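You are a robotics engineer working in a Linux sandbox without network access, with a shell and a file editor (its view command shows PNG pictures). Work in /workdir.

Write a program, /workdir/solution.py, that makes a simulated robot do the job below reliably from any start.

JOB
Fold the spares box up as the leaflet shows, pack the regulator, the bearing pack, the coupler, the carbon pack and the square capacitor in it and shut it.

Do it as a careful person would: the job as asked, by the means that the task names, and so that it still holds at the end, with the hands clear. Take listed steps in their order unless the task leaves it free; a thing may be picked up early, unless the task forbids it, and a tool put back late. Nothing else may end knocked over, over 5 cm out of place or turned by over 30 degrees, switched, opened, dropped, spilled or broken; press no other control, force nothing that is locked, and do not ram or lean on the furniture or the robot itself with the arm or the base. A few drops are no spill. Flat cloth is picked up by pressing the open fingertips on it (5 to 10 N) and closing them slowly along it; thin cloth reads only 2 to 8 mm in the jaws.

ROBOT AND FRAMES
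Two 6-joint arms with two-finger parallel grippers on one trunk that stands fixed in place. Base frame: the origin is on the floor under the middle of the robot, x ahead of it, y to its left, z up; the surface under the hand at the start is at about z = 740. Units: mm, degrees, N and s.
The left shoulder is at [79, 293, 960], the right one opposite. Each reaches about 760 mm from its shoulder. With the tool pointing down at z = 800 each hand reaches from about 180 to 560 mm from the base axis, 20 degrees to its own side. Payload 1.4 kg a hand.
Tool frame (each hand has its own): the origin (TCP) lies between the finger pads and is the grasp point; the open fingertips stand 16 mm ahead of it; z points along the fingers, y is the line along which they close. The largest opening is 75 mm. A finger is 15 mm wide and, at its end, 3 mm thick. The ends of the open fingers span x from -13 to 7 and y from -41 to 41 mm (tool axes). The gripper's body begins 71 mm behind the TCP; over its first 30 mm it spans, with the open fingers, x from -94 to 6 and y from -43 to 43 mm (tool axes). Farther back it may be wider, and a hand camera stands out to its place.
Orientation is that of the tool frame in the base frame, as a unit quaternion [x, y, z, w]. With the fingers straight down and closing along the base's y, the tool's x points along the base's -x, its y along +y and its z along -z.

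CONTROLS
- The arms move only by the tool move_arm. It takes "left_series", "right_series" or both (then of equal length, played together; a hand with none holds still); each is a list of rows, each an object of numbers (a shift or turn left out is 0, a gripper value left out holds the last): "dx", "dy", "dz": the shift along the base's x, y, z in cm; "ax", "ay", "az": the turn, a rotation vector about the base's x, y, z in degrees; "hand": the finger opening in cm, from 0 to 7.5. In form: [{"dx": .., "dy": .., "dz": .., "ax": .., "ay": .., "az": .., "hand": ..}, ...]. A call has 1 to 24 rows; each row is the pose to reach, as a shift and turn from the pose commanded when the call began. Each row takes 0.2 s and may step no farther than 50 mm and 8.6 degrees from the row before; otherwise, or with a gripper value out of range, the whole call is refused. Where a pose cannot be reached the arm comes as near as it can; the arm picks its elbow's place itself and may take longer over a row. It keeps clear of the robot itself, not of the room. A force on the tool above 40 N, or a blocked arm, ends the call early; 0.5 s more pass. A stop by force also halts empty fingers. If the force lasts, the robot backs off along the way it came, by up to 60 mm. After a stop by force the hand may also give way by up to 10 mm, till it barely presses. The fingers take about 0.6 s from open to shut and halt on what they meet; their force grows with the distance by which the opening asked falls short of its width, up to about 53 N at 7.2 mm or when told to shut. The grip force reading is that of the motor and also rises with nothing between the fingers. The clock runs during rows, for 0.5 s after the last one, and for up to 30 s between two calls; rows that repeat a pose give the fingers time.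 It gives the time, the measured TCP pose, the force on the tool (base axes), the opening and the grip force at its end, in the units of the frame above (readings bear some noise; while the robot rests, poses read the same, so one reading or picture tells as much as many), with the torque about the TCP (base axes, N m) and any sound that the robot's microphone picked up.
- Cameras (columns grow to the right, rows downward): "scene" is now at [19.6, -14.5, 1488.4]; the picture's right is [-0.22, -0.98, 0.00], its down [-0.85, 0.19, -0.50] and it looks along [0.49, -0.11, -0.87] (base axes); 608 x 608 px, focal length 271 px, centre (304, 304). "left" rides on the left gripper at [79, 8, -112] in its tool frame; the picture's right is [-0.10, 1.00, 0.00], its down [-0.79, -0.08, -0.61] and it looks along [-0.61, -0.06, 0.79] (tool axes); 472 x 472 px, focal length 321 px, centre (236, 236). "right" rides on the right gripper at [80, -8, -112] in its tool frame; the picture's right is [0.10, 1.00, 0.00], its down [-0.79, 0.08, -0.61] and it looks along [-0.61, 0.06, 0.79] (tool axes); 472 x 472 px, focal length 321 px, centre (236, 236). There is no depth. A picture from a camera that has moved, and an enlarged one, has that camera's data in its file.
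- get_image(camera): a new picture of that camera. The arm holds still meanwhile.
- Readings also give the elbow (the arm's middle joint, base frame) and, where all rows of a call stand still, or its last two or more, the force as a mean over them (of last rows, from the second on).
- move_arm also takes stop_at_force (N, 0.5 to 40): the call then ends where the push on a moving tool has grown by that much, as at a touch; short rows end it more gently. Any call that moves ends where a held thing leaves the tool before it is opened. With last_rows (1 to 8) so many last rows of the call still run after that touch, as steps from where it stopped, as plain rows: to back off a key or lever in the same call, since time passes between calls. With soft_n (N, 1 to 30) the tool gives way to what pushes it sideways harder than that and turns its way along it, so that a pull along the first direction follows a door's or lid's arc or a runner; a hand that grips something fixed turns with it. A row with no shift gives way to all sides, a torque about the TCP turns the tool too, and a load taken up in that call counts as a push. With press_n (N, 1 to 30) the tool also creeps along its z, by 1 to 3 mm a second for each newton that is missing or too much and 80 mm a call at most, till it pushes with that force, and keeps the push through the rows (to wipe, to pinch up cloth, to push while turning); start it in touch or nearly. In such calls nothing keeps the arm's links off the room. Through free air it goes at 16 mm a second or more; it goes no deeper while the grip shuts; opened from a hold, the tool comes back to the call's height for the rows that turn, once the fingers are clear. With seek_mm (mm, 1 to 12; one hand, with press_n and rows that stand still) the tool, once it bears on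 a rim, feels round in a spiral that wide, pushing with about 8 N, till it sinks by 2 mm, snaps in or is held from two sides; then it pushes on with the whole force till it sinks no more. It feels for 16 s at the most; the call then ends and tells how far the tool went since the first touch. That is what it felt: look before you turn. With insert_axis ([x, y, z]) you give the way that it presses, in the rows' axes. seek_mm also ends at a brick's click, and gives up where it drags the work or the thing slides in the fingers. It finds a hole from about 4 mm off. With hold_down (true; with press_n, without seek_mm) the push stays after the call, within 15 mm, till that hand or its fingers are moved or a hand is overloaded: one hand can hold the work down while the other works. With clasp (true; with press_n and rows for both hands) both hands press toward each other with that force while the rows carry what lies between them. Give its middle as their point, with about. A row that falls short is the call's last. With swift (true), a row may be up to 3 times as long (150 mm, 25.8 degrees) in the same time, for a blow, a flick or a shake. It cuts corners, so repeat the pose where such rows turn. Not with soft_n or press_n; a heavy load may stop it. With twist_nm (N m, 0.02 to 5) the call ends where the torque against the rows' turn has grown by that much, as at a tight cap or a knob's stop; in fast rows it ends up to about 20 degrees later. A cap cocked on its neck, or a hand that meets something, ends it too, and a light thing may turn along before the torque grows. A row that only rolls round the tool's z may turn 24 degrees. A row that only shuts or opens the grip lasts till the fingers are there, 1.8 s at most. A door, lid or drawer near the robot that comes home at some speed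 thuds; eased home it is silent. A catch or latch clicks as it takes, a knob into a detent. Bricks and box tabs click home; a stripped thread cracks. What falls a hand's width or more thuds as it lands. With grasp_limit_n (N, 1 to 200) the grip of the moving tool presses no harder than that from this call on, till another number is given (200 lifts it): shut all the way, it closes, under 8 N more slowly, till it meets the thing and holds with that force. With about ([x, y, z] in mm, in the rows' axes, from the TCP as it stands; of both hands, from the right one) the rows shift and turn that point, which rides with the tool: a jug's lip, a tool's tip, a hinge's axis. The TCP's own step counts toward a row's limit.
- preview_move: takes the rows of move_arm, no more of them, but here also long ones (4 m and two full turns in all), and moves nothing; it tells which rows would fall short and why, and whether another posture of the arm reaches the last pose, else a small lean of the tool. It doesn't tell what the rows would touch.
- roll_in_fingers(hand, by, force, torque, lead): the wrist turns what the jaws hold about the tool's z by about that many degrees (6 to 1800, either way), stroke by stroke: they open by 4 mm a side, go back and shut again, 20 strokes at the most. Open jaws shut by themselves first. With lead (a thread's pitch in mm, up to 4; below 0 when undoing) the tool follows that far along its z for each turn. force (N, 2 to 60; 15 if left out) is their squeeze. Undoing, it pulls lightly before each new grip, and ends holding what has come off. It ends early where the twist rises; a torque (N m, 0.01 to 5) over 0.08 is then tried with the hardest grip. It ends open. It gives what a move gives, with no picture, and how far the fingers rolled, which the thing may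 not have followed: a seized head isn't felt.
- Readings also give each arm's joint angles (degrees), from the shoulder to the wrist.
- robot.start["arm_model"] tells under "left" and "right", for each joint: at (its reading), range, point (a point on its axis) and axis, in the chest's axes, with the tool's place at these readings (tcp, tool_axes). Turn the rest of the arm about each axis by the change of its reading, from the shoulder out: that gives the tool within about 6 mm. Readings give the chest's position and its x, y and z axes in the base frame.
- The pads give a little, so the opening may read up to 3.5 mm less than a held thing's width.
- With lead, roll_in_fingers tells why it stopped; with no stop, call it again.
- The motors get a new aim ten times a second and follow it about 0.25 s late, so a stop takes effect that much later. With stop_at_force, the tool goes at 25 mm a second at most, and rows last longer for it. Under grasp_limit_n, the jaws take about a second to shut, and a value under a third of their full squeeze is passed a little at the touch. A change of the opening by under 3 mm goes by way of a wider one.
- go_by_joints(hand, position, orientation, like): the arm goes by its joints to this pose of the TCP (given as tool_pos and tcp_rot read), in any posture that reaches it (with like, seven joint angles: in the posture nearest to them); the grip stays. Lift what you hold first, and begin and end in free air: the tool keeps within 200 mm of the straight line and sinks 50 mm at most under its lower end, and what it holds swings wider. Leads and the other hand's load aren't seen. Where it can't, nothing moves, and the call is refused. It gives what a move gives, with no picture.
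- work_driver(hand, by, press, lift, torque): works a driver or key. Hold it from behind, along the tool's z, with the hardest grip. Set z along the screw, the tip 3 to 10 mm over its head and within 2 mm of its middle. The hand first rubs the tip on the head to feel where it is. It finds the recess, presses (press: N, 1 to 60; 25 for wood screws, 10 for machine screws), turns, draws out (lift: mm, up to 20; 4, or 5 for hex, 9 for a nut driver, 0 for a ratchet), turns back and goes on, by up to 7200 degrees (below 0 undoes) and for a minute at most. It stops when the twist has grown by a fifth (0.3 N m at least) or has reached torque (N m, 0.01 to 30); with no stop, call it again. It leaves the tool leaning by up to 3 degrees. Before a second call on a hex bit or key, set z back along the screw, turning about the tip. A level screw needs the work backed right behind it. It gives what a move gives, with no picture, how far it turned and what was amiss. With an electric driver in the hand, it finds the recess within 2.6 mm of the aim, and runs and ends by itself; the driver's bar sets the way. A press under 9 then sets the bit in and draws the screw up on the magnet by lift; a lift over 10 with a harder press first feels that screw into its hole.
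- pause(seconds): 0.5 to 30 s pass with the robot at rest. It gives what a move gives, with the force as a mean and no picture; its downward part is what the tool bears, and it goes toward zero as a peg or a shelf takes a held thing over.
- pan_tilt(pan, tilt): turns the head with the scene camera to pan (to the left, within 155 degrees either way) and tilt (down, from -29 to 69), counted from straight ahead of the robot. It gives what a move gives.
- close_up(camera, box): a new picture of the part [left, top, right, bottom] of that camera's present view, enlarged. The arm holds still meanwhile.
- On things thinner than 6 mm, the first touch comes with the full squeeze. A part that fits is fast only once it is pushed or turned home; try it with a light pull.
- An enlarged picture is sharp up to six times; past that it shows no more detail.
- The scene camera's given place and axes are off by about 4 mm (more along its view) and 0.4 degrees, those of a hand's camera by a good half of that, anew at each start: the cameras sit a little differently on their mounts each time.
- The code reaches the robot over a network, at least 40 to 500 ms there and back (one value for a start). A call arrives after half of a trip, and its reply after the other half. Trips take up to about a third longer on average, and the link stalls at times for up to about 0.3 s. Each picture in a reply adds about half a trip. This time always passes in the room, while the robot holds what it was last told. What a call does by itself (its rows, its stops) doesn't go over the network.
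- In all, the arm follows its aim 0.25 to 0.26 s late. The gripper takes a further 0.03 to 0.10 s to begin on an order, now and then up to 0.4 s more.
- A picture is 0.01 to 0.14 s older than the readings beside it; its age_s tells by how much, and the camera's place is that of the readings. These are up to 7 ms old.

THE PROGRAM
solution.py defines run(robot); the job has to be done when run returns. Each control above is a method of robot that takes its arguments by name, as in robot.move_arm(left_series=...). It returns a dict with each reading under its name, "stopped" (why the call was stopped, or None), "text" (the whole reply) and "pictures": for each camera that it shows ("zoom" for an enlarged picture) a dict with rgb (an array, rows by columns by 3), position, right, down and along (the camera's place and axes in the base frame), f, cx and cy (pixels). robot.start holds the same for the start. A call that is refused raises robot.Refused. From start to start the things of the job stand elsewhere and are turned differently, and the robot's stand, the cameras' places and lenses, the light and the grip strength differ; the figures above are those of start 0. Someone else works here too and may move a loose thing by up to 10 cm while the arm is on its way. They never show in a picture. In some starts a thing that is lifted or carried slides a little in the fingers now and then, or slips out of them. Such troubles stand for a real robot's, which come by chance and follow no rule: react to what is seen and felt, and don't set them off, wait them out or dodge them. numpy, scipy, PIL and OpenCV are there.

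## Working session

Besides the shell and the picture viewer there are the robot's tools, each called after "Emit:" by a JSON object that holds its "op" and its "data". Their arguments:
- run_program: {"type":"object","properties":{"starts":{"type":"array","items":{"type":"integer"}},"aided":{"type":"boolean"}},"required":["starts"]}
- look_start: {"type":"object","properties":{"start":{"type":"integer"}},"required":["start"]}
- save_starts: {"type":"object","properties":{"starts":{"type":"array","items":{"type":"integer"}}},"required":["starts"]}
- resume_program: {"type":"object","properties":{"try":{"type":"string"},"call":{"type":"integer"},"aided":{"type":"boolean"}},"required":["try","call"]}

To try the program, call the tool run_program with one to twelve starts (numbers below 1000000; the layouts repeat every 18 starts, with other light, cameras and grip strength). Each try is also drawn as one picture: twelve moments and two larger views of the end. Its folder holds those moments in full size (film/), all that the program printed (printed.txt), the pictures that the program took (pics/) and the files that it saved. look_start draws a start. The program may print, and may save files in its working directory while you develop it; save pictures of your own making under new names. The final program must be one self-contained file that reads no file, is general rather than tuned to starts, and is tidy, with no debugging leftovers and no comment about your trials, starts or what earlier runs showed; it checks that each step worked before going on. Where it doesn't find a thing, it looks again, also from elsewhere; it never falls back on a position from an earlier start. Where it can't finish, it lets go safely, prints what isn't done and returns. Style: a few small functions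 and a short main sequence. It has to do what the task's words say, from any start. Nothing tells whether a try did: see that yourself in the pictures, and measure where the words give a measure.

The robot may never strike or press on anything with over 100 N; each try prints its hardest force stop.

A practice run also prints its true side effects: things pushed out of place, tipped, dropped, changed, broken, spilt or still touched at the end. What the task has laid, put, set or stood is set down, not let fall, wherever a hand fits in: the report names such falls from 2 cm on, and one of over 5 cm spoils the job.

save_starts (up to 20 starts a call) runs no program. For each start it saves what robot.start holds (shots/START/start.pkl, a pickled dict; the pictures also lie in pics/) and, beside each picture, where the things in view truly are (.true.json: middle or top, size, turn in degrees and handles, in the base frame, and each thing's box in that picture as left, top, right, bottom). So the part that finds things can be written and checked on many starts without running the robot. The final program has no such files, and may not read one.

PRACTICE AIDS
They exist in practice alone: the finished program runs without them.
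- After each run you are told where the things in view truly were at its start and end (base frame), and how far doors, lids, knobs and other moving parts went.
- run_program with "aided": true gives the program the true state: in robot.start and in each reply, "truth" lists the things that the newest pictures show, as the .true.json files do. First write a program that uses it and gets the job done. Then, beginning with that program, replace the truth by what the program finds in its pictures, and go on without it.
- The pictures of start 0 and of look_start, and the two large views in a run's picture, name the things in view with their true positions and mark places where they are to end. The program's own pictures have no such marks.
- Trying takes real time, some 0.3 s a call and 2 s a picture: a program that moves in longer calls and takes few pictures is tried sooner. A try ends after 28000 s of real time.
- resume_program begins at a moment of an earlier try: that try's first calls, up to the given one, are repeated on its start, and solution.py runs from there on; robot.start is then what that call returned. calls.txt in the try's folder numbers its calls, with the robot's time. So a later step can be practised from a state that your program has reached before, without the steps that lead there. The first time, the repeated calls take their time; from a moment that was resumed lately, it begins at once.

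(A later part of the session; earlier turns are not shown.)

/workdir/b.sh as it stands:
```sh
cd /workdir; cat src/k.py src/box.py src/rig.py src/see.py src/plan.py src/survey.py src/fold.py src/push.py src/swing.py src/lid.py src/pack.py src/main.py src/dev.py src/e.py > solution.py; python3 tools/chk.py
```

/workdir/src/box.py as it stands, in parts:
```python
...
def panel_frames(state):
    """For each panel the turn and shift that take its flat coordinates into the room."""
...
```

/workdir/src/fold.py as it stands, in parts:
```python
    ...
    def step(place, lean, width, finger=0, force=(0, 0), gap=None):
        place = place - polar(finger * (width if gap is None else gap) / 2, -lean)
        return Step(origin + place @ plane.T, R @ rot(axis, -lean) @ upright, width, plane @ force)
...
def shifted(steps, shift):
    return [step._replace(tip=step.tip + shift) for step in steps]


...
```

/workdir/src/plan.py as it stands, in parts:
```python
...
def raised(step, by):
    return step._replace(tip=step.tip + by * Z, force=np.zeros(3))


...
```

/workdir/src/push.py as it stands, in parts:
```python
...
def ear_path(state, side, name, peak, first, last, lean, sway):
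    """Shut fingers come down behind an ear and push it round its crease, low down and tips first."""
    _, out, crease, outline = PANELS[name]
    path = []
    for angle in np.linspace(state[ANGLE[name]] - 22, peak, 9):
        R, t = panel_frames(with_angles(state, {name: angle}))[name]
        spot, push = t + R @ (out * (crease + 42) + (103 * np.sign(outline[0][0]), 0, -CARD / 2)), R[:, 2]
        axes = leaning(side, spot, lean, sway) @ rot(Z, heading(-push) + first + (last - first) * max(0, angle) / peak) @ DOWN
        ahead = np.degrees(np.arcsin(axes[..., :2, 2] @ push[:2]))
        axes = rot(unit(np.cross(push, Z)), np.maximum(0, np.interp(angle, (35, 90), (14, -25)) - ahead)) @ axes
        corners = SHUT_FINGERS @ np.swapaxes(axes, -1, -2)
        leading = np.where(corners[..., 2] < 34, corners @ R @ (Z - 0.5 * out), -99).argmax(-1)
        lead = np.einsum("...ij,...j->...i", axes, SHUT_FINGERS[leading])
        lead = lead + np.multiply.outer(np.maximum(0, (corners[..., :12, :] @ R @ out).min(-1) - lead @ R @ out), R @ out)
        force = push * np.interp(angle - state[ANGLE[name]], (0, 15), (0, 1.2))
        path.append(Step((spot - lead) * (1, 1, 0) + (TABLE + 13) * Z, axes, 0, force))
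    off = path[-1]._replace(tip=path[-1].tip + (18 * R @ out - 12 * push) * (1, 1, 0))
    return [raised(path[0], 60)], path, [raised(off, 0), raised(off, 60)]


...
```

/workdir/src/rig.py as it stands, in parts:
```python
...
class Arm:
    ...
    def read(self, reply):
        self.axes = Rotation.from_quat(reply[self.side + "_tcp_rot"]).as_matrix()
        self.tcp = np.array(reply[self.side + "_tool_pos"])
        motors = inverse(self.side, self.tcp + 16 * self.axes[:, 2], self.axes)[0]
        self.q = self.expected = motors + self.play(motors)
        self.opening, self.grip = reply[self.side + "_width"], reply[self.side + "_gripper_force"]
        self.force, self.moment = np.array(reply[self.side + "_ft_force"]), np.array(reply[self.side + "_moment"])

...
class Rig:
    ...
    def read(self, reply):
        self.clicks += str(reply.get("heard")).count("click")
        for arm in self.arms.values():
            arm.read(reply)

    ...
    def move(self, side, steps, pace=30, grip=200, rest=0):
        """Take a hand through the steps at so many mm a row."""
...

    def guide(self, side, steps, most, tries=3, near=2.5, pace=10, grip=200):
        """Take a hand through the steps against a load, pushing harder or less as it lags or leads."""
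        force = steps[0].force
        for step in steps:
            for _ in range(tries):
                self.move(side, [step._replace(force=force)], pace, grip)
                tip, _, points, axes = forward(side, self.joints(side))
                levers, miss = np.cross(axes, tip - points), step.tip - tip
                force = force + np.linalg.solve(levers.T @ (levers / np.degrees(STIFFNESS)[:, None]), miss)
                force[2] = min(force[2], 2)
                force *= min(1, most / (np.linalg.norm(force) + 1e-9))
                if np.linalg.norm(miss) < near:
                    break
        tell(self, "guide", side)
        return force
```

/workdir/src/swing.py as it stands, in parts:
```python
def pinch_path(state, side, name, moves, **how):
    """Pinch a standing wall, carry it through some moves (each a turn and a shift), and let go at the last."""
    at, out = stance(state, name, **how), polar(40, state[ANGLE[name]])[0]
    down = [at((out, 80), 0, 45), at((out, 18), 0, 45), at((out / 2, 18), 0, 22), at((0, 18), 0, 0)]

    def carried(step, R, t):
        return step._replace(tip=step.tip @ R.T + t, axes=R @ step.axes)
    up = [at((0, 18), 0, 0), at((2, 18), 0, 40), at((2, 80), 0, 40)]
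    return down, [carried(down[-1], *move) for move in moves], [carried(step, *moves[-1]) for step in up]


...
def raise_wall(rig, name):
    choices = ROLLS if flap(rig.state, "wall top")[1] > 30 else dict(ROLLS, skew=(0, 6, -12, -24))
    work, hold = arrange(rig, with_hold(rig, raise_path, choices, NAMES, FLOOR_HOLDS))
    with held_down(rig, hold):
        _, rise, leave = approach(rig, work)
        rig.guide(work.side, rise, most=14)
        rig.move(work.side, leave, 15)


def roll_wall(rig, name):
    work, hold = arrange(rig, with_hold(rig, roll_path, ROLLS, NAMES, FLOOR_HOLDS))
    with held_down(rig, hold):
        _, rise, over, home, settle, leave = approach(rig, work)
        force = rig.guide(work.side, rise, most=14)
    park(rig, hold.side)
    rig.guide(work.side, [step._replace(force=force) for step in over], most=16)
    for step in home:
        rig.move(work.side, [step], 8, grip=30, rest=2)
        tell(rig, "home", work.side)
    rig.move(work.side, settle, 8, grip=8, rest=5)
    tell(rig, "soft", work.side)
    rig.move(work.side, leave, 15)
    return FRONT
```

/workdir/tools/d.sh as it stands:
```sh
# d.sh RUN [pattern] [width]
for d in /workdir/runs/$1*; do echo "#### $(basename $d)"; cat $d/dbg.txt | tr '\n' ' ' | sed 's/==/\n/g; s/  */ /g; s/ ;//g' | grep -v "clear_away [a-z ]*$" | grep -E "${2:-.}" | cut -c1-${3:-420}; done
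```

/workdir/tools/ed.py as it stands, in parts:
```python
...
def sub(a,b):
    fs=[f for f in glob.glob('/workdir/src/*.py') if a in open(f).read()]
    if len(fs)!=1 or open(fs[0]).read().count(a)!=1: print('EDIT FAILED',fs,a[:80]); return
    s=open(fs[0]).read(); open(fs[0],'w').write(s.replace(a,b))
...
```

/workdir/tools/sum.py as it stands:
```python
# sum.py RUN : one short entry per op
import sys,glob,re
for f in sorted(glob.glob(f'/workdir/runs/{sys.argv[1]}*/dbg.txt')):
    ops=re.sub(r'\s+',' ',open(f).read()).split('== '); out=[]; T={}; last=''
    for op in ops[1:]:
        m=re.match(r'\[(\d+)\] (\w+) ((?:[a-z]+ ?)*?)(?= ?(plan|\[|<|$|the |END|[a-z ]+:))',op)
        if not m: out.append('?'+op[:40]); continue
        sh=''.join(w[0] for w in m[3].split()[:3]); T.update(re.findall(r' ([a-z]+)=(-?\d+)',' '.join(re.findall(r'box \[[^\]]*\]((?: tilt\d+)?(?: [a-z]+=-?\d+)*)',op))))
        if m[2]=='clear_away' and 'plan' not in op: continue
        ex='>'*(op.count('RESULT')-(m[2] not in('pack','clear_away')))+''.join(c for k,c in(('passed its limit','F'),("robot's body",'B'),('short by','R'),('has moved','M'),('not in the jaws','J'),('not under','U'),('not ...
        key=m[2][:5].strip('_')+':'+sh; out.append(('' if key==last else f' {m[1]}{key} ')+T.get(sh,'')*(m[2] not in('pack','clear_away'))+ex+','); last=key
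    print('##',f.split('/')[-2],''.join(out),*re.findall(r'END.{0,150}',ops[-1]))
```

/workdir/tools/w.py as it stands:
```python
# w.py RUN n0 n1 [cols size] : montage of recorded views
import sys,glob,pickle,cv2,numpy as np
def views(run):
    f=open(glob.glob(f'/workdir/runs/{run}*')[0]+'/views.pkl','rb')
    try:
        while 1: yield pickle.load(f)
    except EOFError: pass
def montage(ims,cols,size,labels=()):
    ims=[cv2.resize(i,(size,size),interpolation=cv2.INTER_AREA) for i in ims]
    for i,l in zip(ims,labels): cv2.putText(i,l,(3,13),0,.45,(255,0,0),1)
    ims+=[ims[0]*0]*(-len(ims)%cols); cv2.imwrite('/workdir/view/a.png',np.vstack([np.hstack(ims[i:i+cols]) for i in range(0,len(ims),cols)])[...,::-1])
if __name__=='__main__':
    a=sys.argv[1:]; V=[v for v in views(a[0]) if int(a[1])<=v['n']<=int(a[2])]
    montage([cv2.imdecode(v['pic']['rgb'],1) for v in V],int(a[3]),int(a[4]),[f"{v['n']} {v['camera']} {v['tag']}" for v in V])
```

```bash
cd /workdir && cat tools/ed.py && cat > /tmp/e.py <<'E'
exec(open('/workdir/tools/ed.py').read())
sub("def guide(self, side, steps, most, tries=3, near=2.5, pace=10, grip=200):","def guide(self, side, steps, most, lift):")
sub("""            for _ in range(tries):
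                self.move(side, [step._replace(force=force)], pace, grip)""","""            for _ in range(3):
                force = np.minimum(force, (most, most, lift))
                force *= min(1, most / (np.linalg.norm(force) + 1e-9))
                self.move(side, [step._replace(force=force)], 10)""")
sub("""                force[2] = min(force[2], 2)
                force *= min(1, most / (np.linalg.norm(force) + 1e-9))
                if np.linalg.norm(miss) < near:""","""                if np.linalg.norm(miss) < 2.5:""")
sub("""        rig.guide(work.side, rise, most=14)
        rig.move""","""        rig.guide(work.side, rise, most=14, lift=7)
        rig.move""")
sub("force = rig.guide(work.side, rise, most=14)","force = rig.guide(work.side, rise, most=14, lift=7)")
sub("for step in over], most=16)","for step in over], most=16, lift=2)")
sub("""    off = path[-1]._replace(tip=path[-1].tip + (18 * R @ out - 12 * push) * (1, 1, 0))
    return [raised(path[0], 60)], path, [raised(off, 0), raised(off, 60)]""","""    overhang = panel_frames(state)[name][0][:, 0] * np.sign(outline[0][0]) * (42, 42, 0)
    (start,), (off,) = shifted(path[:1], overhang), shifted(path[-1:], (18 * R @ out - 12 * push) * (1, 1, 0))
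    return [raised(start, 60)], [start] + path, [raised(off, 0), raised(off, 60)]""")
sub("down = [at((out, 80), 0, 45), at((out, 18), 0, 45), at((out / 2, 18), 0, 22), at((0, 18), 0, 0)]","down = [at((out, 80), 0, 45), at((out, 15), 0, 45), at((out / 2, 13), 0, 22), at((0, 13), 0, 0)]")
sub("up = [at((0, 18), 0, 0), at((2, 18), 0, 40), at((2, 80), 0, 40)]","up = [at((0, 13), 0, 0), at((2, 15), 0, 40), at((2, 80), 0, 40)]")
E
python3 /tmp/e.py && sh b.sh
```

```text
import glob
def sub(a,b):
    fs=[f for f in glob.glob('/workdir/src/*.py') if a in open(f).read()]
    if len(fs)!=1 or open(fs[0]).read().count(a)!=1: print('EDIT FAILED',fs,a[:80]); return
    s=open(fs[0]).read(); open(fs[0],'w').write(s.replace(a,b))
def redef(name,text):
    "replace a top-level def/class (up to the next top-level statement)"
    import re
    pat=re.compile(r'^(?:@\w+\n)?(?:def|class) %s\b.*?\n(?=\n\n\S|\Z)'%name,re.S|re.M)
    fs=[f for f in glob.glob('/workdir/src/*.py') if pat.search(open(f).read())]
    if len(fs)!=1: print('REDEF FAILED',name,fs); return
    s=open(fs[0]).read(); open(fs[0],'w').write(pat.sub(lambda m:text.lstrip('\n'),s,1))
```

Emit:
{"op": "run_program", "data": {"starts": [0,1,2,5,7,12], "aided": true}}

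```text
start 0: the program ran to its end; ended at 1023 s after 478 calls; force stops 1, the hardest at 40 N; side effects: spares box front is still touched; spares box inner is still touched; picture: runs/082_start0/film.png
truly, at the start (base frame, mm): spares box middle [326.0, -203.0, 741.0], turned 116.0 degrees; regulator middle [687.0, -154.0, 756.0], turned 138.0 degrees; spares box inside top [325.0, -204.0, 743.0], turned 116.0 degrees; bearing pack middle [620.0, 15.0, 749.0], turned 155.0 degrees; coupler middle [550.0, 172.0, 750.0], turned -149.0 degrees; carbon pack middle [649.0, 89.0, 750.0], turned 154.0 degrees; square capacitor middle [391.0, 28.0, 757.0], turned -9.0 degrees; spares box front wall middle [421.0, -156.0, 741.0], turned to -0.0 degrees (shut 90.0, open 0.0); spares box left side middle [378.0, -306.0, 741.0], turned to 0.0 degrees (shut 90.0, open 0.0); spares box wall top middle [445.0, -143.0, 741.0], turned to -0.0 degrees (shut 90.0, open 0.0); spares box left front ear middle [474.0, -258.0, 741.0], turned to -0.0 degrees (shut 90.0, open 0.0); spares box back wall middle [231.0, -250.0, 741.0], turned to -0.0 degrees (shut 90.0, open 0.0); spares box inner wall middle [469.0, -131.0, 741.0], turned to 0.0 degrees (shut 90.0, open 0.0); spares box right side middle [275.0, -99.0, 741.0], turned to 0.0 degrees (shut 90.0, open 0.0); spares box left back ear middle [283.0, -353.0, 741.0], turned to 0.0 degrees (shut 90.0, open 0.0); spares box right front ear middle [371.0, -52.0, 741.0], turned to -0.0 degrees (shut 90.0, open 0.0)
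truly, at the end (base frame, mm): spares box middle [263.0, -422.0, 1083.0], turned -44.0 degrees; regulator middle [687.0, -154.0, 756.0], turned 138.0 degrees; spares box inside top [263.0, -420.0, 1083.0], turned -44.0 degrees; bearing pack middle [620.0, 15.0, 749.0], turned 155.0 degrees; coupler middle [550.0, 172.0, 750.0], turned -149.0 degrees; carbon pack middle [649.0, 89.0, 750.0], turned 154.0 degrees; square capacitor middle [474.0, 137.0, 757.0], turned -3.0 degrees; spares box inner wall middle [195.0, -441.0, 1107.0], turned to 105.6 degrees (shut 90.0, open 0.0); spares box front wall middle [188.0, -462.0, 1100.0], turned to 86.2 degrees (shut 90.0, open 0.0); spares box wall top middle [174.0, -445.0, 1116.0], turned to 32.3 degrees (shut 90.0, open 0.0); spares box right front ear middle [217.0, -484.0, 1153.0], turned to 89.2 degrees (shut 90.0, open 0.0); spares box right side middle [288.0, -444.0, 1172.0], turned to 87.5 degrees (shut 90.0, open 0.0); spares box left side middle [212.0, -369.0, 1021.0], turned to 87.5 degrees (shut 90.0, open 0.0); spares box right back ear middle [336.0, -379.0, 1147.0], turned to 85.4 degrees (shut 90.0, open 0.0); spares box left back ear middle [282.0, -326.0, 1040.0], turned to 85.3 degrees (shut 90.0, open 0.0); spares box back wall middle [342.0, -352.0, 1077.0], turned to -2.9 degrees (shut 90.0, open 0.0)
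truly, parts that move: spares box front wall turns from 90 (shut) to 0 (open) degrees: -0 at the start, -0.1 to 92.7 on the way, 86.2 at the end; spares box left side turns from 90 (shut) to 0 (open) degrees: 0 at the start, 0 to 136.4 on the way, 87.5 at the end; spares box wall top turns from 90 (shut) to 0 (open) degrees: -0 at the start, -0.1 to 58.5 on the way, 32.3 at the end; spares box left front ear turns from 90 (shut) to 0 (open) degrees: -0 at the start, -3.9 to 153.6 on the way, 89.2 at the end; spares box back wall turns from 90 (shut) to 0 (open) degrees: -0 at the start, -2.9 to 0.5 on the way, -2.9 at the end; spares box inner wall turns from 90 (shut) to 0 (open) degrees: 0 at the start, -0.1 to 125.1 on the way, 105.6 at the end; spares box right side turns from 90 (shut) to 0 (open) degrees: 0 at the start, 0 to 139.1 on the way, 87.5 at the end; spares box left back ear turns from 90 (shut) to 0 (open) degrees: 0 at the start, -3.9 to 154.2 on the way, 85.3 at the end
END Trouble('the box is not to be seen') [('fold_front', 1802), ('fold', 1741), ('review', 756)] cpu 125

start 1: the program ran to its end; ended at 1369 s after 654 calls; force stops 0; side effects: pole red was pushed out of place; pole yellow was pushed out of place; picture: runs/082_start1/film.png
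truly, at the start (base frame, mm): spares box middle [404.0, 148.0, 741.0], turned -156.0 degrees; regulator middle [249.0, 387.0, 756.0], turned 84.0 degrees; spares box inside top [404.0, 147.0, 743.0], turned -156.0 degrees; bearing pack middle [390.0, 407.0, 749.0], turned 67.0 degrees; carbon pack middle [457.0, 584.0, 750.0], turned -24.0 degrees; square capacitor middle [427.0, 492.0, 757.0], turned -147.0 degrees; spares box inner wall middle [338.0, 294.0, 741.0], turned to 0.0 degrees (shut 90.0, open 0.0); spares box wall top middle [349.0, 270.0, 741.0], turned to -0.0 degrees (shut 90.0, open 0.0); spares box right back ear middle [342.0, 5.0, 741.0], turned to 0.0 degrees (shut 90.0, open 0.0); spares box right side middle [298.0, 101.0, 741.0], turned to 0.0 degrees (shut 90.0, open 0.0); spares box front wall middle [360.0, 245.0, 741.0], turned to -0.0 degrees (shut 90.0, open 0.0); spares box left front ear middle [465.0, 293.0, 741.0], turned to -0.0 degrees (shut 90.0, open 0.0); spares box right front ear middle [254.0, 199.0, 741.0], turned to -0.0 degrees (shut 90.0, open 0.0); spares box right lid wing middle [393.0, -86.0, 741.0], turned to 0.0 degrees (shut 90.0, open 0.0); spares box back wall middle [447.0, 52.0, 741.0], turned to -0.0 degrees (shut 90.0, open 0.0); spares box lid middle [488.0, -40.0, 741.0], turned to 0.0 degrees (shut 90.0, open 0.0)
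truly, at the end (base frame, mm): spares box middle [535.0, -35.0, 741.0], turned -115.0 degrees; regulator middle [249.0, 387.0, 756.0], turned 84.0 degrees; spares box inside top [536.0, -36.0, 743.0], turned -115.0 degrees; bearing pack middle [390.0, 407.0, 749.0], turned 67.0 degrees; coupler middle [367.0, 589.0, 750.0], turned -158.0 degrees; carbon pack middle [457.0, 584.0, 750.0], turned -24.0 degrees; square capacitor middle [427.0, 492.0, 757.0], turned -147.0 degrees; yellow pole coil middle [506.0, -265.0, 755.0], turned -97.0 degrees; blue pole coil middle [507.0, -342.0, 755.0], turned -84.0 degrees; spares box right front ear middle [433.0, -60.0, 769.0], turned to 84.1 degrees (shut 90.0, open 0.0); spares box right side middle [494.0, -121.0, 765.0], turned to 81.9 degrees (shut 90.0, open 0.0)
truly, parts that move: spares box inner wall turns from 90 (shut) to 0 (open) degrees: 0 at the start, -3.1 to 67.1 on the way, 16.3 at the end; spares box wall top turns from 90 (shut) to 0 (open) degrees: -0 at the start, -0 to 21.1 on the way, 7.7 at the end; spares box right back ear turns from 90 (shut) to 0 (open) degrees: 0 at the start, -8.6 to 169.8 on the way, 93.7 at the end; spares box right side turns from 90 (shut) to 0 (open) degrees: 0 at the start, 0 to 138.7 on the way, 81.9 at the end; spares box front wall turns from 90 (shut) to 0 (open) degrees: -0 at the start, -0.2 to 92.4 on the way, 47.6 at the end; spares box left front ear turns from 90 (shut) to 0 (open) degrees: -0 at the start, -4 to 153.4 on the way, 86 at the end; spares box right front ear turns from 90 (shut) to 0 (open) degrees: -0 at the start, -8.6 to 150.6 on the way, 84.1 at the end; spares box right lid wing turns from 90 (shut) to 0 (open) degrees: 0 at the start, 0 to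 0.3 on the way, 0.3 at the end
END Trouble('the wall top does not stay folded') [('run', 1906), ('fold_front', 1802), ('fold', 1734)] cpu 110

start 2: the program ran to its end; ended at 1160 s after 447 calls; force stops 1, the hardest at 40 N; side effects: none; picture: runs/082_start2/film.png
truly, at the start (base frame, mm): spares box middle [343.0, -84.0, 741.0], turned 141.0 degrees; regulator middle [463.0, 138.0, 756.0], turned 114.0 degrees; spares box inside top [342.0, -85.0, 743.0], turned 141.0 degrees; bearing pack middle [611.0, -112.0, 749.0], turned -46.0 degrees; coupler middle [500.0, -18.0, 753.0], turned 96.0 degrees; carbon pack middle [565.0, 58.0, 750.0], turned 173.0 degrees; square capacitor middle [655.0, -41.0, 757.0], turned -104.0 degrees; spares box right front ear middle [321.0, 72.0, 741.0], turned to -0.0 degrees (shut 90.0, open 0.0); spares box right side middle [253.0, -11.0, 741.0], turned to -0.0 degrees (shut 90.0, open 0.0); spares box wall top middle [427.0, 20.0, 741.0], turned to 0.0 degrees (shut 90.0, open 0.0); spares box front wall middle [410.0, -1.0, 741.0], turned to -0.0 degrees (shut 90.0, open 0.0); spares box inner wall middle [444.0, 41.0, 741.0], turned to 0.0 degrees (shut 90.0, open 0.0); spares box back wall middle [277.0, -166.0, 741.0], turned to -0.0 degrees (shut 90.0, open 0.0); spares box left back ear middle [368.0, -238.0, 741.0], turned to 0.0 degrees (shut 90.0, open 0.0); spares box lid middle [214.0, -245.0, 741.0], turned to 0.0 degrees (shut 90.0, open 0.0); spares box right back ear middle [188.0, -94.0, 741.0], turned to 0.0 degrees (shut 90.0, open 0.0)
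truly, at the end (base frame, mm): spares box middle [438.0, -13.0, 743.0], turned 46.0 degrees; regulator middle [481.0, 139.0, 756.0], turned 103.0 degrees; spares box inside top [436.0, -12.0, 744.0], turned 46.0 degrees; bearing pack middle [324.0, -495.0, 749.0], turned 161.0 degrees; coupler middle [657.0, -181.0, 750.0], turned 102.0 degrees; carbon pack middle [584.0, 63.0, 750.0], turned 119.0 degrees; square capacitor middle [655.0, -41.0, 757.0], turned -104.0 degrees; spares box right lid wing middle [362.0, 209.0, 740.0], turned to 0.5 degrees (shut 90.0, open 0.0); spares box lid flap middle [222.0, 199.0, 737.0], turned to 1.2 degrees (shut 90.0, open 0.0); yellow pole coil middle [66.0, -580.0, 755.0], turned -140.0 degrees; spares box lid middle [290.0, 132.0, 740.0], turned to -1.8 degrees (shut 90.0, open 0.0); red pole coil middle [128.0, -643.0, 755.0], turned -144.0 degrees; leaflet middle [521.0, -473.0, 873.0], turned -123.0 degrees; spares box right back ear middle [429.0, 91.0, 771.0], turned to 87.7 degrees (shut 90.0, open 0.0)
truly, parts that move: spares box right front ear turns from 90 (shut) to 0 (open) degrees: -0 at the start, -9.5 to 161.7 on the way, 89.4 at the end; spares box right side turns from 90 (shut) to 0 (open) degrees: -0 at the start, -0 to 139.1 on the way, 82.5 at the end; spares box wall top turns from 90 (shut) to 0 (open) degrees: 0 at the start, -0.1 to 1.9 on the way, 1.3 at the end; spares box front wall turns from 90 (shut) to 0 (open) degrees: -0 at the start, -0.1 to 47.3 on the way, 24.4 at the end; spares box inner wall turns from 90 (shut) to 0 (open) degrees: 0 at the start, 0 to 1.4 on the way, 1.3 at the end; spares box back wall turns from 90 (shut) to 0 (open) degrees: -0 at the start, -1.7 to 0.5 on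 the way, -1.2 at the end; spares box left back ear turns from 90 (shut) to 0 (open) degrees: 0 at the start, -29 to 158.4 on the way, 90.2 at the end; spares box lid turns from 90 (shut) to 0 (open) degrees: 0 at the start, -1.8 to 0.2 on the way, -1.8 at the end
END Trouble('the box is not to be seen') [('fold_front', 1798), ('fold', 1741), ('review', 756)] cpu 142

start 5: the program ran to its end; ended at 731 s after 301 calls; force stops 1, the hardest at 40 N; side effects: spares box is still touched; picture: runs/082_start5/film.png
truly, at the start (base frame, mm): spares box middle [293.0, -178.0, 741.0], turned 105.0 degrees; regulator middle [404.0, 62.0, 756.0], turned 53.0 degrees; spares box inside top [291.0, -178.0, 743.0], turned 105.0 degrees; bearing pack middle [528.0, -106.0, 749.0], turned 90.0 degrees; coupler middle [483.0, 199.0, 750.0], turned -28.0 degrees; carbon pack middle [524.0, 20.0, 750.0], turned -108.0 degrees; square capacitor middle [629.0, 114.0, 757.0], turned 180.0 degrees; spares box front wall middle [395.0, -151.0, 741.0], turned to -0.0 degrees (shut 90.0, open 0.0); spares box wall top middle [422.0, -144.0, 741.0], turned to -0.0 degrees (shut 90.0, open 0.0); spares box inner wall middle [448.0, -137.0, 741.0], turned to 0.0 degrees (shut 90.0, open 0.0); spares box right front ear middle [368.0, -39.0, 741.0], turned to -0.0 degrees (shut 90.0, open 0.0); spares box left front ear middle [426.0, -263.0, 741.0], turned to -0.0 degrees (shut 90.0, open 0.0); spares box right side middle [264.0, -66.0, 741.0], turned to 0.0 degrees (shut 90.0, open 0.0); spares box left side middle [322.0, -290.0, 741.0], turned to 0.0 degrees (shut 90.0, open 0.0); spares box back wall middle [191.0, -205.0, 741.0], turned to -0.0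 degrees (shut 90.0, open 0.0); spares box left back ear middle [220.0, -316.0, 741.0], turned to 0.0 degrees (shut 90.0, open 0.0)
truly, at the end (base frame, mm): spares box middle [325.0, -122.0, 741.0], turned 134.0 degrees; regulator middle [523.0, 121.0, 756.0], turned -75.0 degrees; spares box inside top [323.0, -123.0, 743.0], turned 134.0 degrees; bearing pack middle [635.0, -145.0, 749.0], turned 105.0 degrees; coupler middle [483.0, 199.0, 750.0], turned -28.0 degrees; carbon pack middle [606.0, 39.0, 750.0], turned -120.0 degrees; square capacitor middle [629.0, 114.0, 757.0], turned 180.0 degrees; spares box left back ear middle [317.0, -228.0, 771.0], turned to 86.4 degrees (shut 90.0, open 0.0); spares box back wall middle [249.0, -196.0, 741.0], turned to 0.2 degrees (shut 90.0, open 0.0); spares box right front ear middle [331.0, -18.0, 773.0], turned to 92.1 degrees (shut 90.0, open 0.0); spares box left side middle [392.0, -192.0, 765.0], turned to 76.6 degrees (shut 90.0, open 0.0); spares box right side middle [256.0, -51.0, 765.0], turned to 73.3 degrees (shut 90.0, open 0.0); spares box front wall middle [401.0, -48.0, 742.0], turned to 0.0 degrees (shut 90.0, open 0.0); spares box wall top middle [420.0, -29.0, 742.0], turned to 0.4 degrees (shut 90.0, open 0.0); spares box left front ear middle [432.0, -114.0, 772.0], turned to 80.8 degrees (shut 90.0, open 0.0); spares box right back ear middle [180.0, -124.0, 764.0], turned to -0.6 degrees (shut 90.0, open 0.0)
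truly, parts that move: spares box front wall turns from 90 (shut) to 0 (open) degrees: -0 at the start, -0.1 to 0.8 on the way, 0 at the end; spares box wall top turns from 90 (shut) to 0 (open) degrees: -0 at the start, -0.1 to 0.4 on the way, 0.4 at the end; spares box inner wall turns from 90 (shut) to 0 (open) degrees: 0 at the start, 0 to 0 on the way, 0 at the end; spares box right front ear turns from 90 (shut) to 0 (open) degrees: -0 at the start, -4.9 to 164.2 on the way, 92.1 at the end; spares box left front ear turns from 90 (shut) to 0 (open) degrees: -0 at the start, -4.2 to 143.1 on the way, 80.8 at the end; spares box right side turns from 90 (shut) to 0 (open) degrees: 0 at the start, 0 to 136.9 on the way, 73.3 at the end; spares box left side turns from 90 (shut) to 0 (open) degrees: 0 at the start, 0 to 136.5 on the way, 76.6 at the end; spares box back wall turns from 90 (shut) to 0 (open) degrees: -0 at the start, -0.8 to 0.2 on the way, 0.2 at the end
END Refused('it found no way there; nothing moved') [('f', 1838), ('call', 67), ('_answer', 53)] cpu 72

start 7: the program ran to its end; ended at 1392 s after 622 calls; force stops 1, the hardest at 40 N; side effects: spares box front is still touched; spares box inner is still touched; spares box does not stay where it was left; picture: runs/082_start7/film.png
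truly, at the start (base frame, mm): spares box middle [286.0, -194.0, 741.0], turned 116.0 degrees; regulator middle [587.0, -215.0, 756.0], turned 161.0 degrees; spares box inside top [285.0, -195.0, 743.0], turned 116.0 degrees; bearing pack middle [478.0, 105.0, 749.0], turned -82.0 degrees; coupler middle [533.0, 18.0, 750.0], turned -125.0 degrees; carbon pack middle [401.0, 28.0, 750.0], turned 179.0 degrees; square capacitor middle [338.0, 58.0, 757.0], turned 3.0 degrees; spares box front wall middle [381.0, -147.0, 741.0], turned to -0.0 degrees (shut 90.0, open 0.0); spares box wall top middle [406.0, -135.0, 741.0], turned to -0.0 degrees (shut 90.0, open 0.0); spares box left side middle [337.0, -298.0, 741.0], turned to 0.0 degrees (shut 90.0, open 0.0); spares box left front ear middle [433.0, -250.0, 741.0], turned to -0.0 degrees (shut 90.0, open 0.0); spares box inner wall middle [430.0, -123.0, 741.0], turned to 0.0 degrees (shut 90.0, open 0.0); spares box right front ear middle [332.0, -43.0, 741.0], turned to -0.0 degrees (shut 90.0, open 0.0); spares box right side middle [235.0, -90.0, 741.0], turned to 0.0 degrees (shut 90.0, open 0.0); spares box back wall middle [191.0, -240.0, 741.0], turned to -0.0 degrees (shut 90.0, open 0.0); spares box left back ear middle [242.0, -344.0, 741.0], turned to 0.0 degrees (shut 90.0, open 0.0)
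truly, at the end (base frame, mm): spares box middle [283.0, -430.0, 1104.0], turned -45.0 degrees; regulator middle [341.0, -302.0, 756.0], turned 112.0 degrees; spares box inside top [284.0, -428.0, 1105.0], turned -45.0 degrees; bearing pack middle [264.0, -141.0, 749.0], turned 116.0 degrees; coupler middle [325.0, -187.0, 750.0], turned -96.0 degrees; carbon pack middle [705.0, -203.0, 750.0], turned -170.0 degrees; square capacitor middle [661.0, -261.0, 757.0], turned -95.0 degrees; spares box inner wall middle [218.0, -452.0, 1131.0], turned to 101.8 degrees (shut 90.0, open 0.0); spares box front wall middle [210.0, -471.0, 1124.0], turned to 86.4 degrees (shut 90.0, open 0.0); spares box wall top middle [198.0, -455.0, 1142.0], turned to 38.4 degrees (shut 90.0, open 0.0); spares box left front ear middle [183.0, -438.0, 1077.0], turned to 89.3 degrees (shut 90.0, open 0.0); spares box right front ear middle [242.0, -497.0, 1172.0], turned to 89.3 degrees (shut 90.0, open 0.0); spares box left side middle [229.0, -373.0, 1050.0], turned to 87.6 degrees (shut 90.0, open 0.0); spares box right side middle [315.0, -459.0, 1189.0], turned to 87.6 degrees (shut 90.0, open 0.0); spares box left back ear middle [300.0, -333.0, 1067.0], turned to 88.5 degrees (shut 90.0, open 0.0); spares box right back ear middle [362.0, -392.0, 1166.0], turned to 84.5 degrees (shut 90.0, open 0.0)
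truly, parts that move: spares box front wall turns from 90 (shut) to 0 (open) degrees: -0 at the start, -0.1 to 90.8 on the way, 86.4 at the end; spares box wall top turns from 90 (shut) to 0 (open) degrees: -0 at the start, -0 to 58.9 on the way, 38.4 at the end; spares box left side turns from 90 (shut) to 0 (open) degrees: 0 at the start, 0 to 139.6 on the way, 87.6 at the end; spares box left front ear turns from 90 (shut) to 0 (open) degrees: -0 at the start, -10.6 to 165 on the way, 89.3 at the end; spares box inner wall turns from 90 (shut) to 0 (open) degrees: 0 at the start, 0 to 129.9 on the way, 101.8 at the end; spares box right front ear turns from 90 (shut) to 0 (open) degrees: -0 at the start, -7 to 167.7 on the way, 89.3 at the end; spares box right side turns from 90 (shut) to 0 (open) degrees: 0 at the start, 0 to 137.9 on the way, 87.6 at the end; spares box back wall turns from 90 (shut) to 0 (open) degrees: -0 at the start, -1.7 to 0.4 on the way, 0.2 at the end
END Trouble('the box is not to be seen') [('fold_front', 1802), ('fold', 1741), ('review', 756)] cpu 171

start 12: the program ran to its end; ended at 2233 s after 945 calls; force stops 0; side effects: none; picture: runs/082_start12/film.png
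truly, at the start (base frame, mm): spares box middle [421.0, -156.0, 741.0], turned 153.0 degrees; regulator middle [669.0, -109.0, 756.0], turned -48.0 degrees; spares box inside top [420.0, -157.0, 743.0], turned 153.0 degrees; bearing pack middle [592.0, 174.0, 749.0], turned 11.0 degrees; coupler middle [712.0, -67.0, 750.0], turned 134.0 degrees; carbon pack middle [556.0, 54.0, 750.0], turned 9.0 degrees; square capacitor middle [629.0, 18.0, 757.0], turned -178.0 degrees; spares box back wall middle [373.0, -250.0, 741.0], turned to -0.0 degrees (shut 90.0, open 0.0); spares box left back ear middle [476.0, -302.0, 741.0], turned to 0.0 degrees (shut 90.0, open 0.0); spares box lid middle [327.0, -339.0, 741.0], turned to 0.0 degrees (shut 90.0, open 0.0); spares box right back ear middle [270.0, -197.0, 741.0], turned to 0.0 degrees (shut 90.0, open 0.0); spares box left side middle [524.0, -209.0, 741.0], turned to 0.0 degrees (shut 90.0, open 0.0); spares box right side middle [318.0, -103.0, 741.0], turned to 0.0 degrees (shut 90.0, open 0.0); spares box left lid wing middle [419.0, -390.0, 741.0], turned to 0.0 degrees (shut 90.0, open 0.0); spares box right lid wing middle [232.0, -294.0, 741.0], turned to 0.0 degrees (shut 90.0, open 0.0); spares box front wall middle [469.0, -62.0, 741.0], turned to -0.0 degrees (shut 90.0, open 0.0)
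truly, at the end (base frame, mm): spares box middle [425.0, -75.0, 741.0], turned 36.0 degrees; regulator middle [406.0, -29.0, 759.0], turned -72.0 degrees; spares box inside top [424.0, -74.0, 743.0], turned 36.0 degrees; bearing pack middle [482.0, -91.0, 752.0], turned 36.0 degrees; coupler middle [456.0, -45.0, 753.0], turned 141.0 degrees; carbon pack middle [502.0, -58.0, 753.0], turned -56.0 degrees; square capacitor middle [452.0, -3.0, 760.0], turned -45.0 degrees; spares box lid flap middle [268.0, 140.0, 840.0], turned to 68.2 degrees (shut 90.0, open 0.0); spares box right lid wing middle [381.0, 130.0, 809.0], turned to 95.3 degrees (shut 90.0, open 0.0); yellow pole coil middle [207.0, -580.0, 755.0], turned -140.0 degrees; spares box lid middle [309.0, 83.0, 791.0], turned to -1.7 degrees (shut 90.0, open 0.0); spares box left lid wing middle [243.0, 29.0, 809.0], turned to 96.3 degrees (shut 90.0, open 0.0); blue pole coil middle [152.0, -635.0, 755.0], turned -129.0 degrees; red pole coil middle [270.0, -643.0, 755.0], turned -144.0 degrees; red pole coil middle [214.0, -698.0, 755.0], turned -127.0 degrees
truly, parts that move: spares box back wall turns from 90 (shut) to 0 (open) degrees: -0 at the start, -1.6 to 68.4 on the way, 24.2 at the end; spares box left back ear turns from 90 (shut) to 0 (open) degrees: 0 at the start, -3.6 to 156.4 on the way, 84.7 at the end; spares box lid turns from 90 (shut) to 0 (open) degrees: 0 at the start, -3.3 to 1.5 on the way, -1.7 at the end; spares box right back ear turns from 90 (shut) to 0 (open) degrees: 0 at the start, -8.1 to 158.9 on the way, 87.2 at the end; spares box left side turns from 90 (shut) to 0 (open) degrees: 0 at the start, 0 to 136.3 on the way, 90.1 at the end; spares box right side turns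 from 90 (shut) to 0 (open) degrees: 0 at the start, 0 to 138.4 on the way, 88.6 at the end; spares box left lid wing turns from 90 (shut) to 0 (open) degrees: 0 at the start, 0 to 161.5 on the way, 96.3 at the end; spares box right lid wing turns from 90 (shut) to 0 (open) degrees: 0 at the start, 0 to 159.9 on the way, 95.3 at the end
END Trouble('the lid does not stay folded') [('run', 1906), ('shut_lid', 1823), ('fold', 1734)] cpu 153
```

```bash
cd /workdir; python3 tools/sum.py 082
```

```text
## 082_start0  42clear:sc , 54raise:ls 22,33,61,81, 141raise:rs 12,33,63,82, 230push:lfe 87>, 254push:lbe 86, 268push:rfe 84>, 293push:rbe 86>>~, 323bow:fw 26>~, 342snap:wt 11~, 365raise:fw 11>F~,44~, 421roll:wt 58~, END Trouble('the box is not to be seen') [('fold_front', 1802), ('fold', 1741), ('review', 756)] 
## 082_start1  46raise:rs 16,38,66,82, 137raise:ls 24>,55,80, 214push:lfe 86, 230push:rbe 95>R, 257push:lbe 86>, 281push:rfe 84>, 305bow:fw 28~, 316snap:wt 5~, 338raise:fw 8W~,14~,30~, 408roll:wt 8~,7~,8~,8~,8>~, END Trouble('the wall top does not stay folded') [('run', 1906), ('fold_front', 1802), ('fold', 1734)] 
## 082_start12  40clear:cp , 52raise:rs 5,24,28,60,82, 173raise:ls 17>,25,26,55,79,80, 315push:rfe 90, 329push:lbe 88, 343push:rbe 89>, 366push:lfe 86>, 391bow:fw -0,1,6,19, 440snap:wt , 440raise:fw 12>>~,39, 530roll:wt 80cc, 586bow:bw 29, 599grab:lf 40, 613grab:llw 40>~, 637grab:rlw 1>>~,40~, 680squee:rlw 88,96, 723squee:llw 65,86,97, 792squee:lf 68>, 824pack:r ,M,, 861pack:bp , 873pack:c ,, 899pack:cp , 911pack:sc ,, 939shut:l -1W~, END Trouble('the lid does not stay folded') [('run', 1906), ('shut_lid', 1823), ('fold', 1734)] 
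## 082_start2  40clear:c , 54clear:cp , 68clear:bp , 82raise:ls 23,32F,54,80,88, 187raise:rs 21>,40,64,82, 297push:lbe 2,51>,90, 348push:lfe 82>, 372push:rfe 91, 388push:rbe 88>>R~, 426bow:fw 47~, END Trouble('the box is not to be seen') [('fold_front', 1798), ('fold', 1741), ('review', 756)] 
## 082_start5  40clear:bp , 53clear:r , 66clear:cp , 78raise:ls 15,29F,60,81, 161raise:rs 17,29,58,81, 252push:lfe 81>, 276push:lbe 86, 290push:rfe 164, END Refused('it found no way there; nothing moved') [('f', 1838), ('call', 67), ('_answer', 53)] 
## 082_start7  41clear:cp , 55clear:sc , 69clear:c , 83clear:bp , 96raise:ls 21,42,65,83, 179raise:rs 26>,33F,57,81, 270push:rfe 94>, 294push:lfe 92, 308push:lbe 90>, 330push:rbe , 330clear:r , 342clear:c , 356clear:cp , 370clear:c , 384clear:sc >>>, 415bow:fw , 415clear:c , 429clear:bp , 445clear:r >>, 464snap:wt 11>~, 496squee:wt 14~, 520raise:fw 46>~, 561roll:wt 58~, END Trouble('the box is not to be seen') [('fold_front', 1802), ('fold', 1741), ('review', 756)] 
```

```bash
cd /workdir && for s in 0 1 7 12; do sh tools/d.sh 082_start$s "snap|raise_wall|squeeze wall" 520 | grep -v '^ .[0-9]*. raise_wall front wall plan [^L]*$' | head -3; done 2>&1 | grep -v "082_start12" | awk '!s[$0]++'
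```

```text
#### 082_start0
 [342] snap wall top plan r10 pe=125 al=12 fl=180 sk=-13 <344 k0.7 lfe87>108> 58/5 53/18 52/25 43/29 42/28 39/26 38/25 35/23 34/24 37/14 35/14 33/14 <365 k0.8 wt11>59 iw47>0> [365] RESULT box [415, -46, 39] fw=8 iw=47 wt=11 
 [365] raise_wall front wall <367 k0.8 wt11>59 iw47>0> <373 k0.9 wt11>58 iw47>0> [373] RESULT box [320, -120, 25] tilt1 bw=-1 plan r16 al=10 fl=180 sk=-12 | l9 x=50 y=-10 ro=80 le=15 sw=0 <378 k0.7 wt11>59 iw47>0> front wall: the right arm was stopped: stopped in row 4 (right hand): the force on the tool passed its limit at 40 N (the readings are from after the stop); the commanded pose is now the measured one <389 k0.9 wt11>57 iw47>0> [389] RESULT box [319, -118, 25] fw=11 
#### 082_start1
 [316] snap wall top plan r4 pe=125 al=-12 fl=0 sk=-20 <318 k1.0 rbe95>81 lfe79>93 lbe86>69> 60/4 52/13 52/19 43/21 43/21 40/20 39/17 35/16 34/12 LEFT TOOL 31/10 31/4 30/6 <337 k0.5 wt5>79 iw37>0 rfe84>110 lfe79>95 lbe85>69[-19 21 1]> <338 k0.5 wt5>75 iw37>0 rfe84>110 lfe79>97 lbe85>69[-19 21 1]> [338] RESULT box [472, 11, -139] fw=8 iw=37 lbe=85 rbe=94 rfe=84 wt=5 
 [338] raise_wall front wall plan l18 al=10 fl=0 sk=0 | r14 x=0 y=15 ro=-80 le=15 sw=20 <343 k0.3 wt5>75 iw37>0 rfe84>110 lfe79>97 lbe85>69[-18 21 0]> front wall: the box is not where it was <350 k0.5 wt5>75 iw37>0 rfe84>108 lfe79>107 lbe85>46[-17 20 1]> <351 k0.6 fw9>0 wt5>79 iw37>0 rfe84>108 lfe79>107 lbe85>46> [351] RESULT box [471, 9, -139] 
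#### 082_start7
 [464] snap wall top [474] RESULT box [435, -20, 45] bw=0 plan r2 pe=125 al=12 fl=180 sk=-20 57/7 53/17 52/26 43/28 42/29 39/28 39/26 34/22 34/21 LEFT TOOL 30/22 LEFT TOOL 24/23 21/23 <496 k0.9 wt11>56 iw44>0> [496] RESULT box [421, -9, 47] tilt1 bw=-1 fw=8 iw=44 lfe=92 l=-1 wt=11 
 [496] squeeze wall top plan r11 pe=130 al=12 fl=180 sk=-13 <499 k0.8 wt11>56 iw44>0> 75/11 74/11 62/13 56/16 56/17 52/19 48/22 44/24 39/26 34/28 26/30 22/29 <520 k0.8 wt14>87 iw73>0> [520] RESULT box [424, -12, 47] tilt1 iw=73 wt=14 
 [440] snap wall top 
 [440] raise_wall front wall plan l18 al=10 fl=0 sk=6 | r11 x=0 y=15 ro=-80 le=15 sw=20 <445 k0.7 [0 5 0]> [464] guide w75 g0 F[-5 7 -2] at[ -9 -59 66] dp[1 3 4] box [438, -94, -151] fw=74 iw=1 lfe=86 wt=1 [471] RESULT box [437, -79, -151] fw=36 [481] RESULT box [410, -67, 157] plan l6 pe=125 al=-12 fl=0 sk=-13 61/5 52/19 52/37 43/48 41/56 38/65 37/71 34/81 33/86 28/95 25/103 20/111 [502] RESULT box [408, -63, 157] fw=12 wt=66 
```

```bash
cd /workdir; sh tools/d.sh 082_start2 "bow|right back ear" 900; sh tools/d.sh 082_start5 "right front ear" 600;  sh tools/d.sh 082_start12 "shut|pack|bow front|grab right" 560; tail -3 runs/082_start5/log.jsonl | python3 -c "
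import sys,json
for l in sys.stdin: d=json.loads(l)
print(d['n'],d['text'][:300])"; python3 tools/w.py 082_start2 440 447 4 380
```

```text
#### 082_start2
 [388] push_ear right back ear <396 k0.8 rfe90>103 lbe90>70> [396] RESULT box [430, -148, 114] ls=89 <398 k0.8 lbe90>70> <404 k0.9 rfe90>107 lbe90>70> [404] RESULT box [412, -10, 58] plan l12 pe=155 fi=-80 la=-140 le=0 sw=0 | r17 x=0 y=-110 ro=0 le=15 sw=0 <410 k0.8 rfe90>107 lbe90>67> [413] ear w0 g42 F[ 2 -10 -3] at[45 35 18] dp[ 3 -6 5] box [412, -10, 58] rbe=155 rs=92 right back ear: the right arm was stopped: : row 5 (row 5: the arm would meet the other arm; short by 10.0 mm and 0.0 degrees) right joints all [426] RESULT box [408, -2, 59] rbe=88 rs=83 
 [426] bow front wall [434] RESULT box [451, -37, 44] plan r12 al=0 fl=180 sk=-30 [439] tipped w2 g58 F[ 7 -6 -4] at[-88 -80 78] dp[ 4 -33 1] box [493, -73, 43] tilt50 bw=-2 fw=47 iw=1 lfe=86 rfe=90 <445 k0.4 fw24>79[ 23 -23 -1]> <446 k0.4 fw24>84[ 29 -29 0]> <447 k0.4 fw24>86 rbe88>-3[ 31 -31 0]> END Trouble('the box is not to be seen') [('fold_front', 1798), ('fold', 1741), ('review', 756)] 
#### 082_start5
 [290] push_ear right front ear plan l16 pe=155 fi=-80 la=0 le=0 sw=-22 | r8 x=-50 y=55 ro=80 le=15 sw=0 [298] ear w0 g39 F[13 2 4] at[ 74 -39 6] dp[ 6 2 -7] box [325, -122, 134] rfe=164 rs=74 END Refused('it found no way there; nothing moved') [('f', 1838), ('call', 67), ('_answer', 53)] 
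#### 082_start12
 [40] clear_away carbon pack plan l16 le=22 sp=30 tu=0 tw=-8 ti=20 sh=0 | l20 le=22 sp=8 ti=20 tu=180 go=1 hand car 0.65 [ 2 4 -1]; hand car 0.66 [ 4 4 -1]; w28 w28 w28 hand car 0.56 [ 0 4 -2]; 
 [391] bow front wall plan l15 al=0 fl=0 sk=-20 [396] tipped w2 g56 F[ 1 1 -10] at[-85 -59 59] dp[ 7 -12 -18] box [389, -26, -141] tilt39 bw=-2 fw=1 ls=81 rfe=89 [403] RESULT box [427, -68, -148] bw=0 fw=-0 
 [403] bow front wall plan r17 al=-25 fl=0 sk=-10 [409] tipped w2 g56 F[-7 -4 -4] at[ 76 -56 76] dp[-15 -24 -21] box [404, 1, -144] tilt48 bw=-2 fw=1 rs=92 [414] RESULT box [442, -85, -152] bw=1 rs=82 
 [414] bow front wall plan r17 al=0 fl=0 sk=-10 [420] tipped w2 g56 F[-8 -3 -8] at[ 74 -72 66] dp[-17 -25 -11] box [425, -15, -148] tilt47 bw=-2 fw=16 l=2 rs=92 [427] RESULT box [437, -83, -151] bw=-0 fw=6 lfe=85 rs=82 
 [427] bow front wall plan r17 al=0 fl=0 sk=-10 [433] tipped w2 g56 F[-7 -4 -9] at[ 85 -58 76] dp[ -6 -12 -1] box [418, -34, -149] tilt52 bw=-2 fw=40 l=0 rs=92 [440] RESULT box [434, -84, -150] bw=-0 fw=19 rs=82 
 [637] grab right lid wing <639 k0.9 lf39>62 rbe88>107 lbe87>103> [645] RESULT box [484, -82, 115] [653] RESULT box [515, -120, 94] plan l17 pe=85 al=15 fl=0 sk=15 [657] grab w26 g1 F[-5 -6 -4] at[100 204 17] dp[-2 -2 1] box [514, -132, 92] tilt13 bw=22 l=-3 rlw=3 [658] grab w21 g0 F[-5 -6 -5] at[ 98 206 16] dp[-2 0 2] box [515, -140, 92] tilt13 bw=23 rlw=1 [659] grab w14 g0 F[-6 -7 -4] at[ 96 206 12] dp[-1 0 0] box [515, -147, 93] tilt16 [660] grab w8 g0 F[-6 -6 -5] at[ 92 205 11] dp[-2 -1 2] box [517, -155, 93] tilt18 [661] grab w0 g0 F[-6 -7 -3] at[ 9
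 [666] grab right lid wing plan l15 pe=85 al=15 fl=0 sk=15 <668 k0.4 lf39>48> [670] grab w28 g1 F[-7 -5 -4] at[101 205 17] dp[-2 -1 1] box [526, -169, 97] tilt10 bw=23 l=-3 rlw=3 [671] grab w20 g1 F[-7 -5 -4] at[ 99 204 14] dp[ 0 -1 0] box [525, -176, 97] tilt18 rlw=4 [672] grab w14 g6 F[-7 -5 -5] at[ 94 203 16] dp[-3 -3 4] box [527, -183, 97] tilt22 l=-1 rlw=11 LEFT TOOL [674] grab w8 g8 F[ 1 1 -1] at[ 91 202 15] dp[-3 -4 6] box [526, -182, 98] tilt24 bw=24 rlw=28 [675] grab w2 g29 F[-8 -6 -4] at[ 88 204 16] dp[-4 -2 6] box [525, -180, 97] tilt24 rlw=47
 [824] pack regulator plan r15 le=43 sp=30 tu=0 tw=-16 ti=0 sh=10 | r20 le=43 sp=8 ti=0 tu=30 go=11 hand reg 0.54 [6 9 2]; hand reg 0.45 [27 28 2]; hand reg 0.45 [5 9 2]; hand reg 0.36 [27 28 6]; w44 w44 w44 hand reg 0.46 [ 6 36 1]; 
 [838] pack regulator plan r18 le=12 sp=30 tu=0 tw=0 | r9 le=12 sp=8 ti=0 tu=0 tw=0 go=0 hand reg 0.64 [-1 3 1]; the regulator has moved reg 0.57 [ 0 3 -3]; 
 [848] pack regulator plan r20 le=12 sp=30 tu=0 tw=0 | r9 le=12 sp=8 ti=0 tu=0 tw=0 go=0 hand reg 0.69 [0 3 1]; hand reg 0.69 [0 4 1]; w44 w44 w44 hand reg 0.68 [0 5 0]; 
 [861] pack bearing pack plan l8 le=22 sp=30 tu=0 tw=0 | l9 le=22 sp=8 ti=0 tu=270 tw=0 go=0 hand bea 0.73 [2 6 1]; hand bea 0.76 [1 4 1]; w40 w40 w40 hand bea 0.82 [ 1 -1 0]; 
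 [873] pack coupler plan r6 le=55 sp=30 tu=30 tw=0 ti=20 sh=10 | r20 le=55 sp=8 ti=20 tu=15 go=11 hand cou 0.63 [ 2 8 -44]; hand cou 0.43 [ 13 16 -44]; hand cou 0.66 [ 1 8 -44]; hand cou 0.43 [ 14 20 -44]; hand cou 0.39 [ 18 20 -44]; w41 w41 w41 hand cou 0.63 [-1 6 11]; 
 [887] pack coupler plan r20 le=12 sp=30 tu=30 tw=0 | r20 le=12 sp=8 ti=0 tu=0 tw=0 go=0 hand cou 0.67 [ 0 3 11]; hand cou 0.67 [ 0 4 11]; w39 w39 w39 hand cou 0.72 [ 1 7 -4]; 
 [899] pack carbon pack plan l20 le=22 sp=30 tu=180 tw=0 | l7 le=22 sp=8 ti=0 tu=270 tw=0 go=0 hand car 0.57 [1 3 2]; hand car 0.60 [1 3 2]; w27 w27 w27 hand car 0.68 [ 2 -3 0]; hand car 0.52 [ 10 -11 0]; 
 [911] pack square capacitor plan l17 le=43 sp=30 tu=0 tw=-24 ti=0 sh=0 | l20 le=43 sp=8 ti=0 tu=255 go=11 hand squ 0.62 [ 3 1 -2]; hand squ 0.62 [ 1 2 -2]; w20 w20 w20 hand squ 0.78 [-1 -2 0]; hand squ 0.59 [ 3 -10 0]; 
 [924] pack square capacitor plan r20 le=12 sp=30 tu=0 tw=0 | r9 le=12 sp=8 ti=0 tu=270 tw=0 go=0 hand squ 0.79 [-2 4 0]; hand squ 0.82 [-1 4 0]; w20 w20 w20 hand squ 0.42 [ -6 -31 -27]; hand squ 0.30 [ 24 -21 -9]; hand squ 0.24 [23 11 1]; 
 [939] shut lid <941 k0.2 [18 10 9]> lid: the box is not where it was [945] RESULT box [425, -75, 36] lbe=85 rs=89 wt=81 END Trouble('the lid does not stay folded') [('run', 1906), ('shut_lid', 1823), ('fold', 1734)] 
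300 clock: 730.9
left_tool_pos: [307.4, -77.5, 829.0]
left_tcp_rot: [0.178, 0.967, -0.15, -0.103]
left_ft_force: [-1.9, 1.3, -4.7]
left_moment: [-0.23, -0.03, -0.1]
left_width: 0.0
left_gripper_force: 39.3
left_joint angles: [46.9, 54.9, 0.0, 62.6, 61.7, 69.0, 26.1]
left_elbow: [221.0, 128.0, 1112.0]
ri
```

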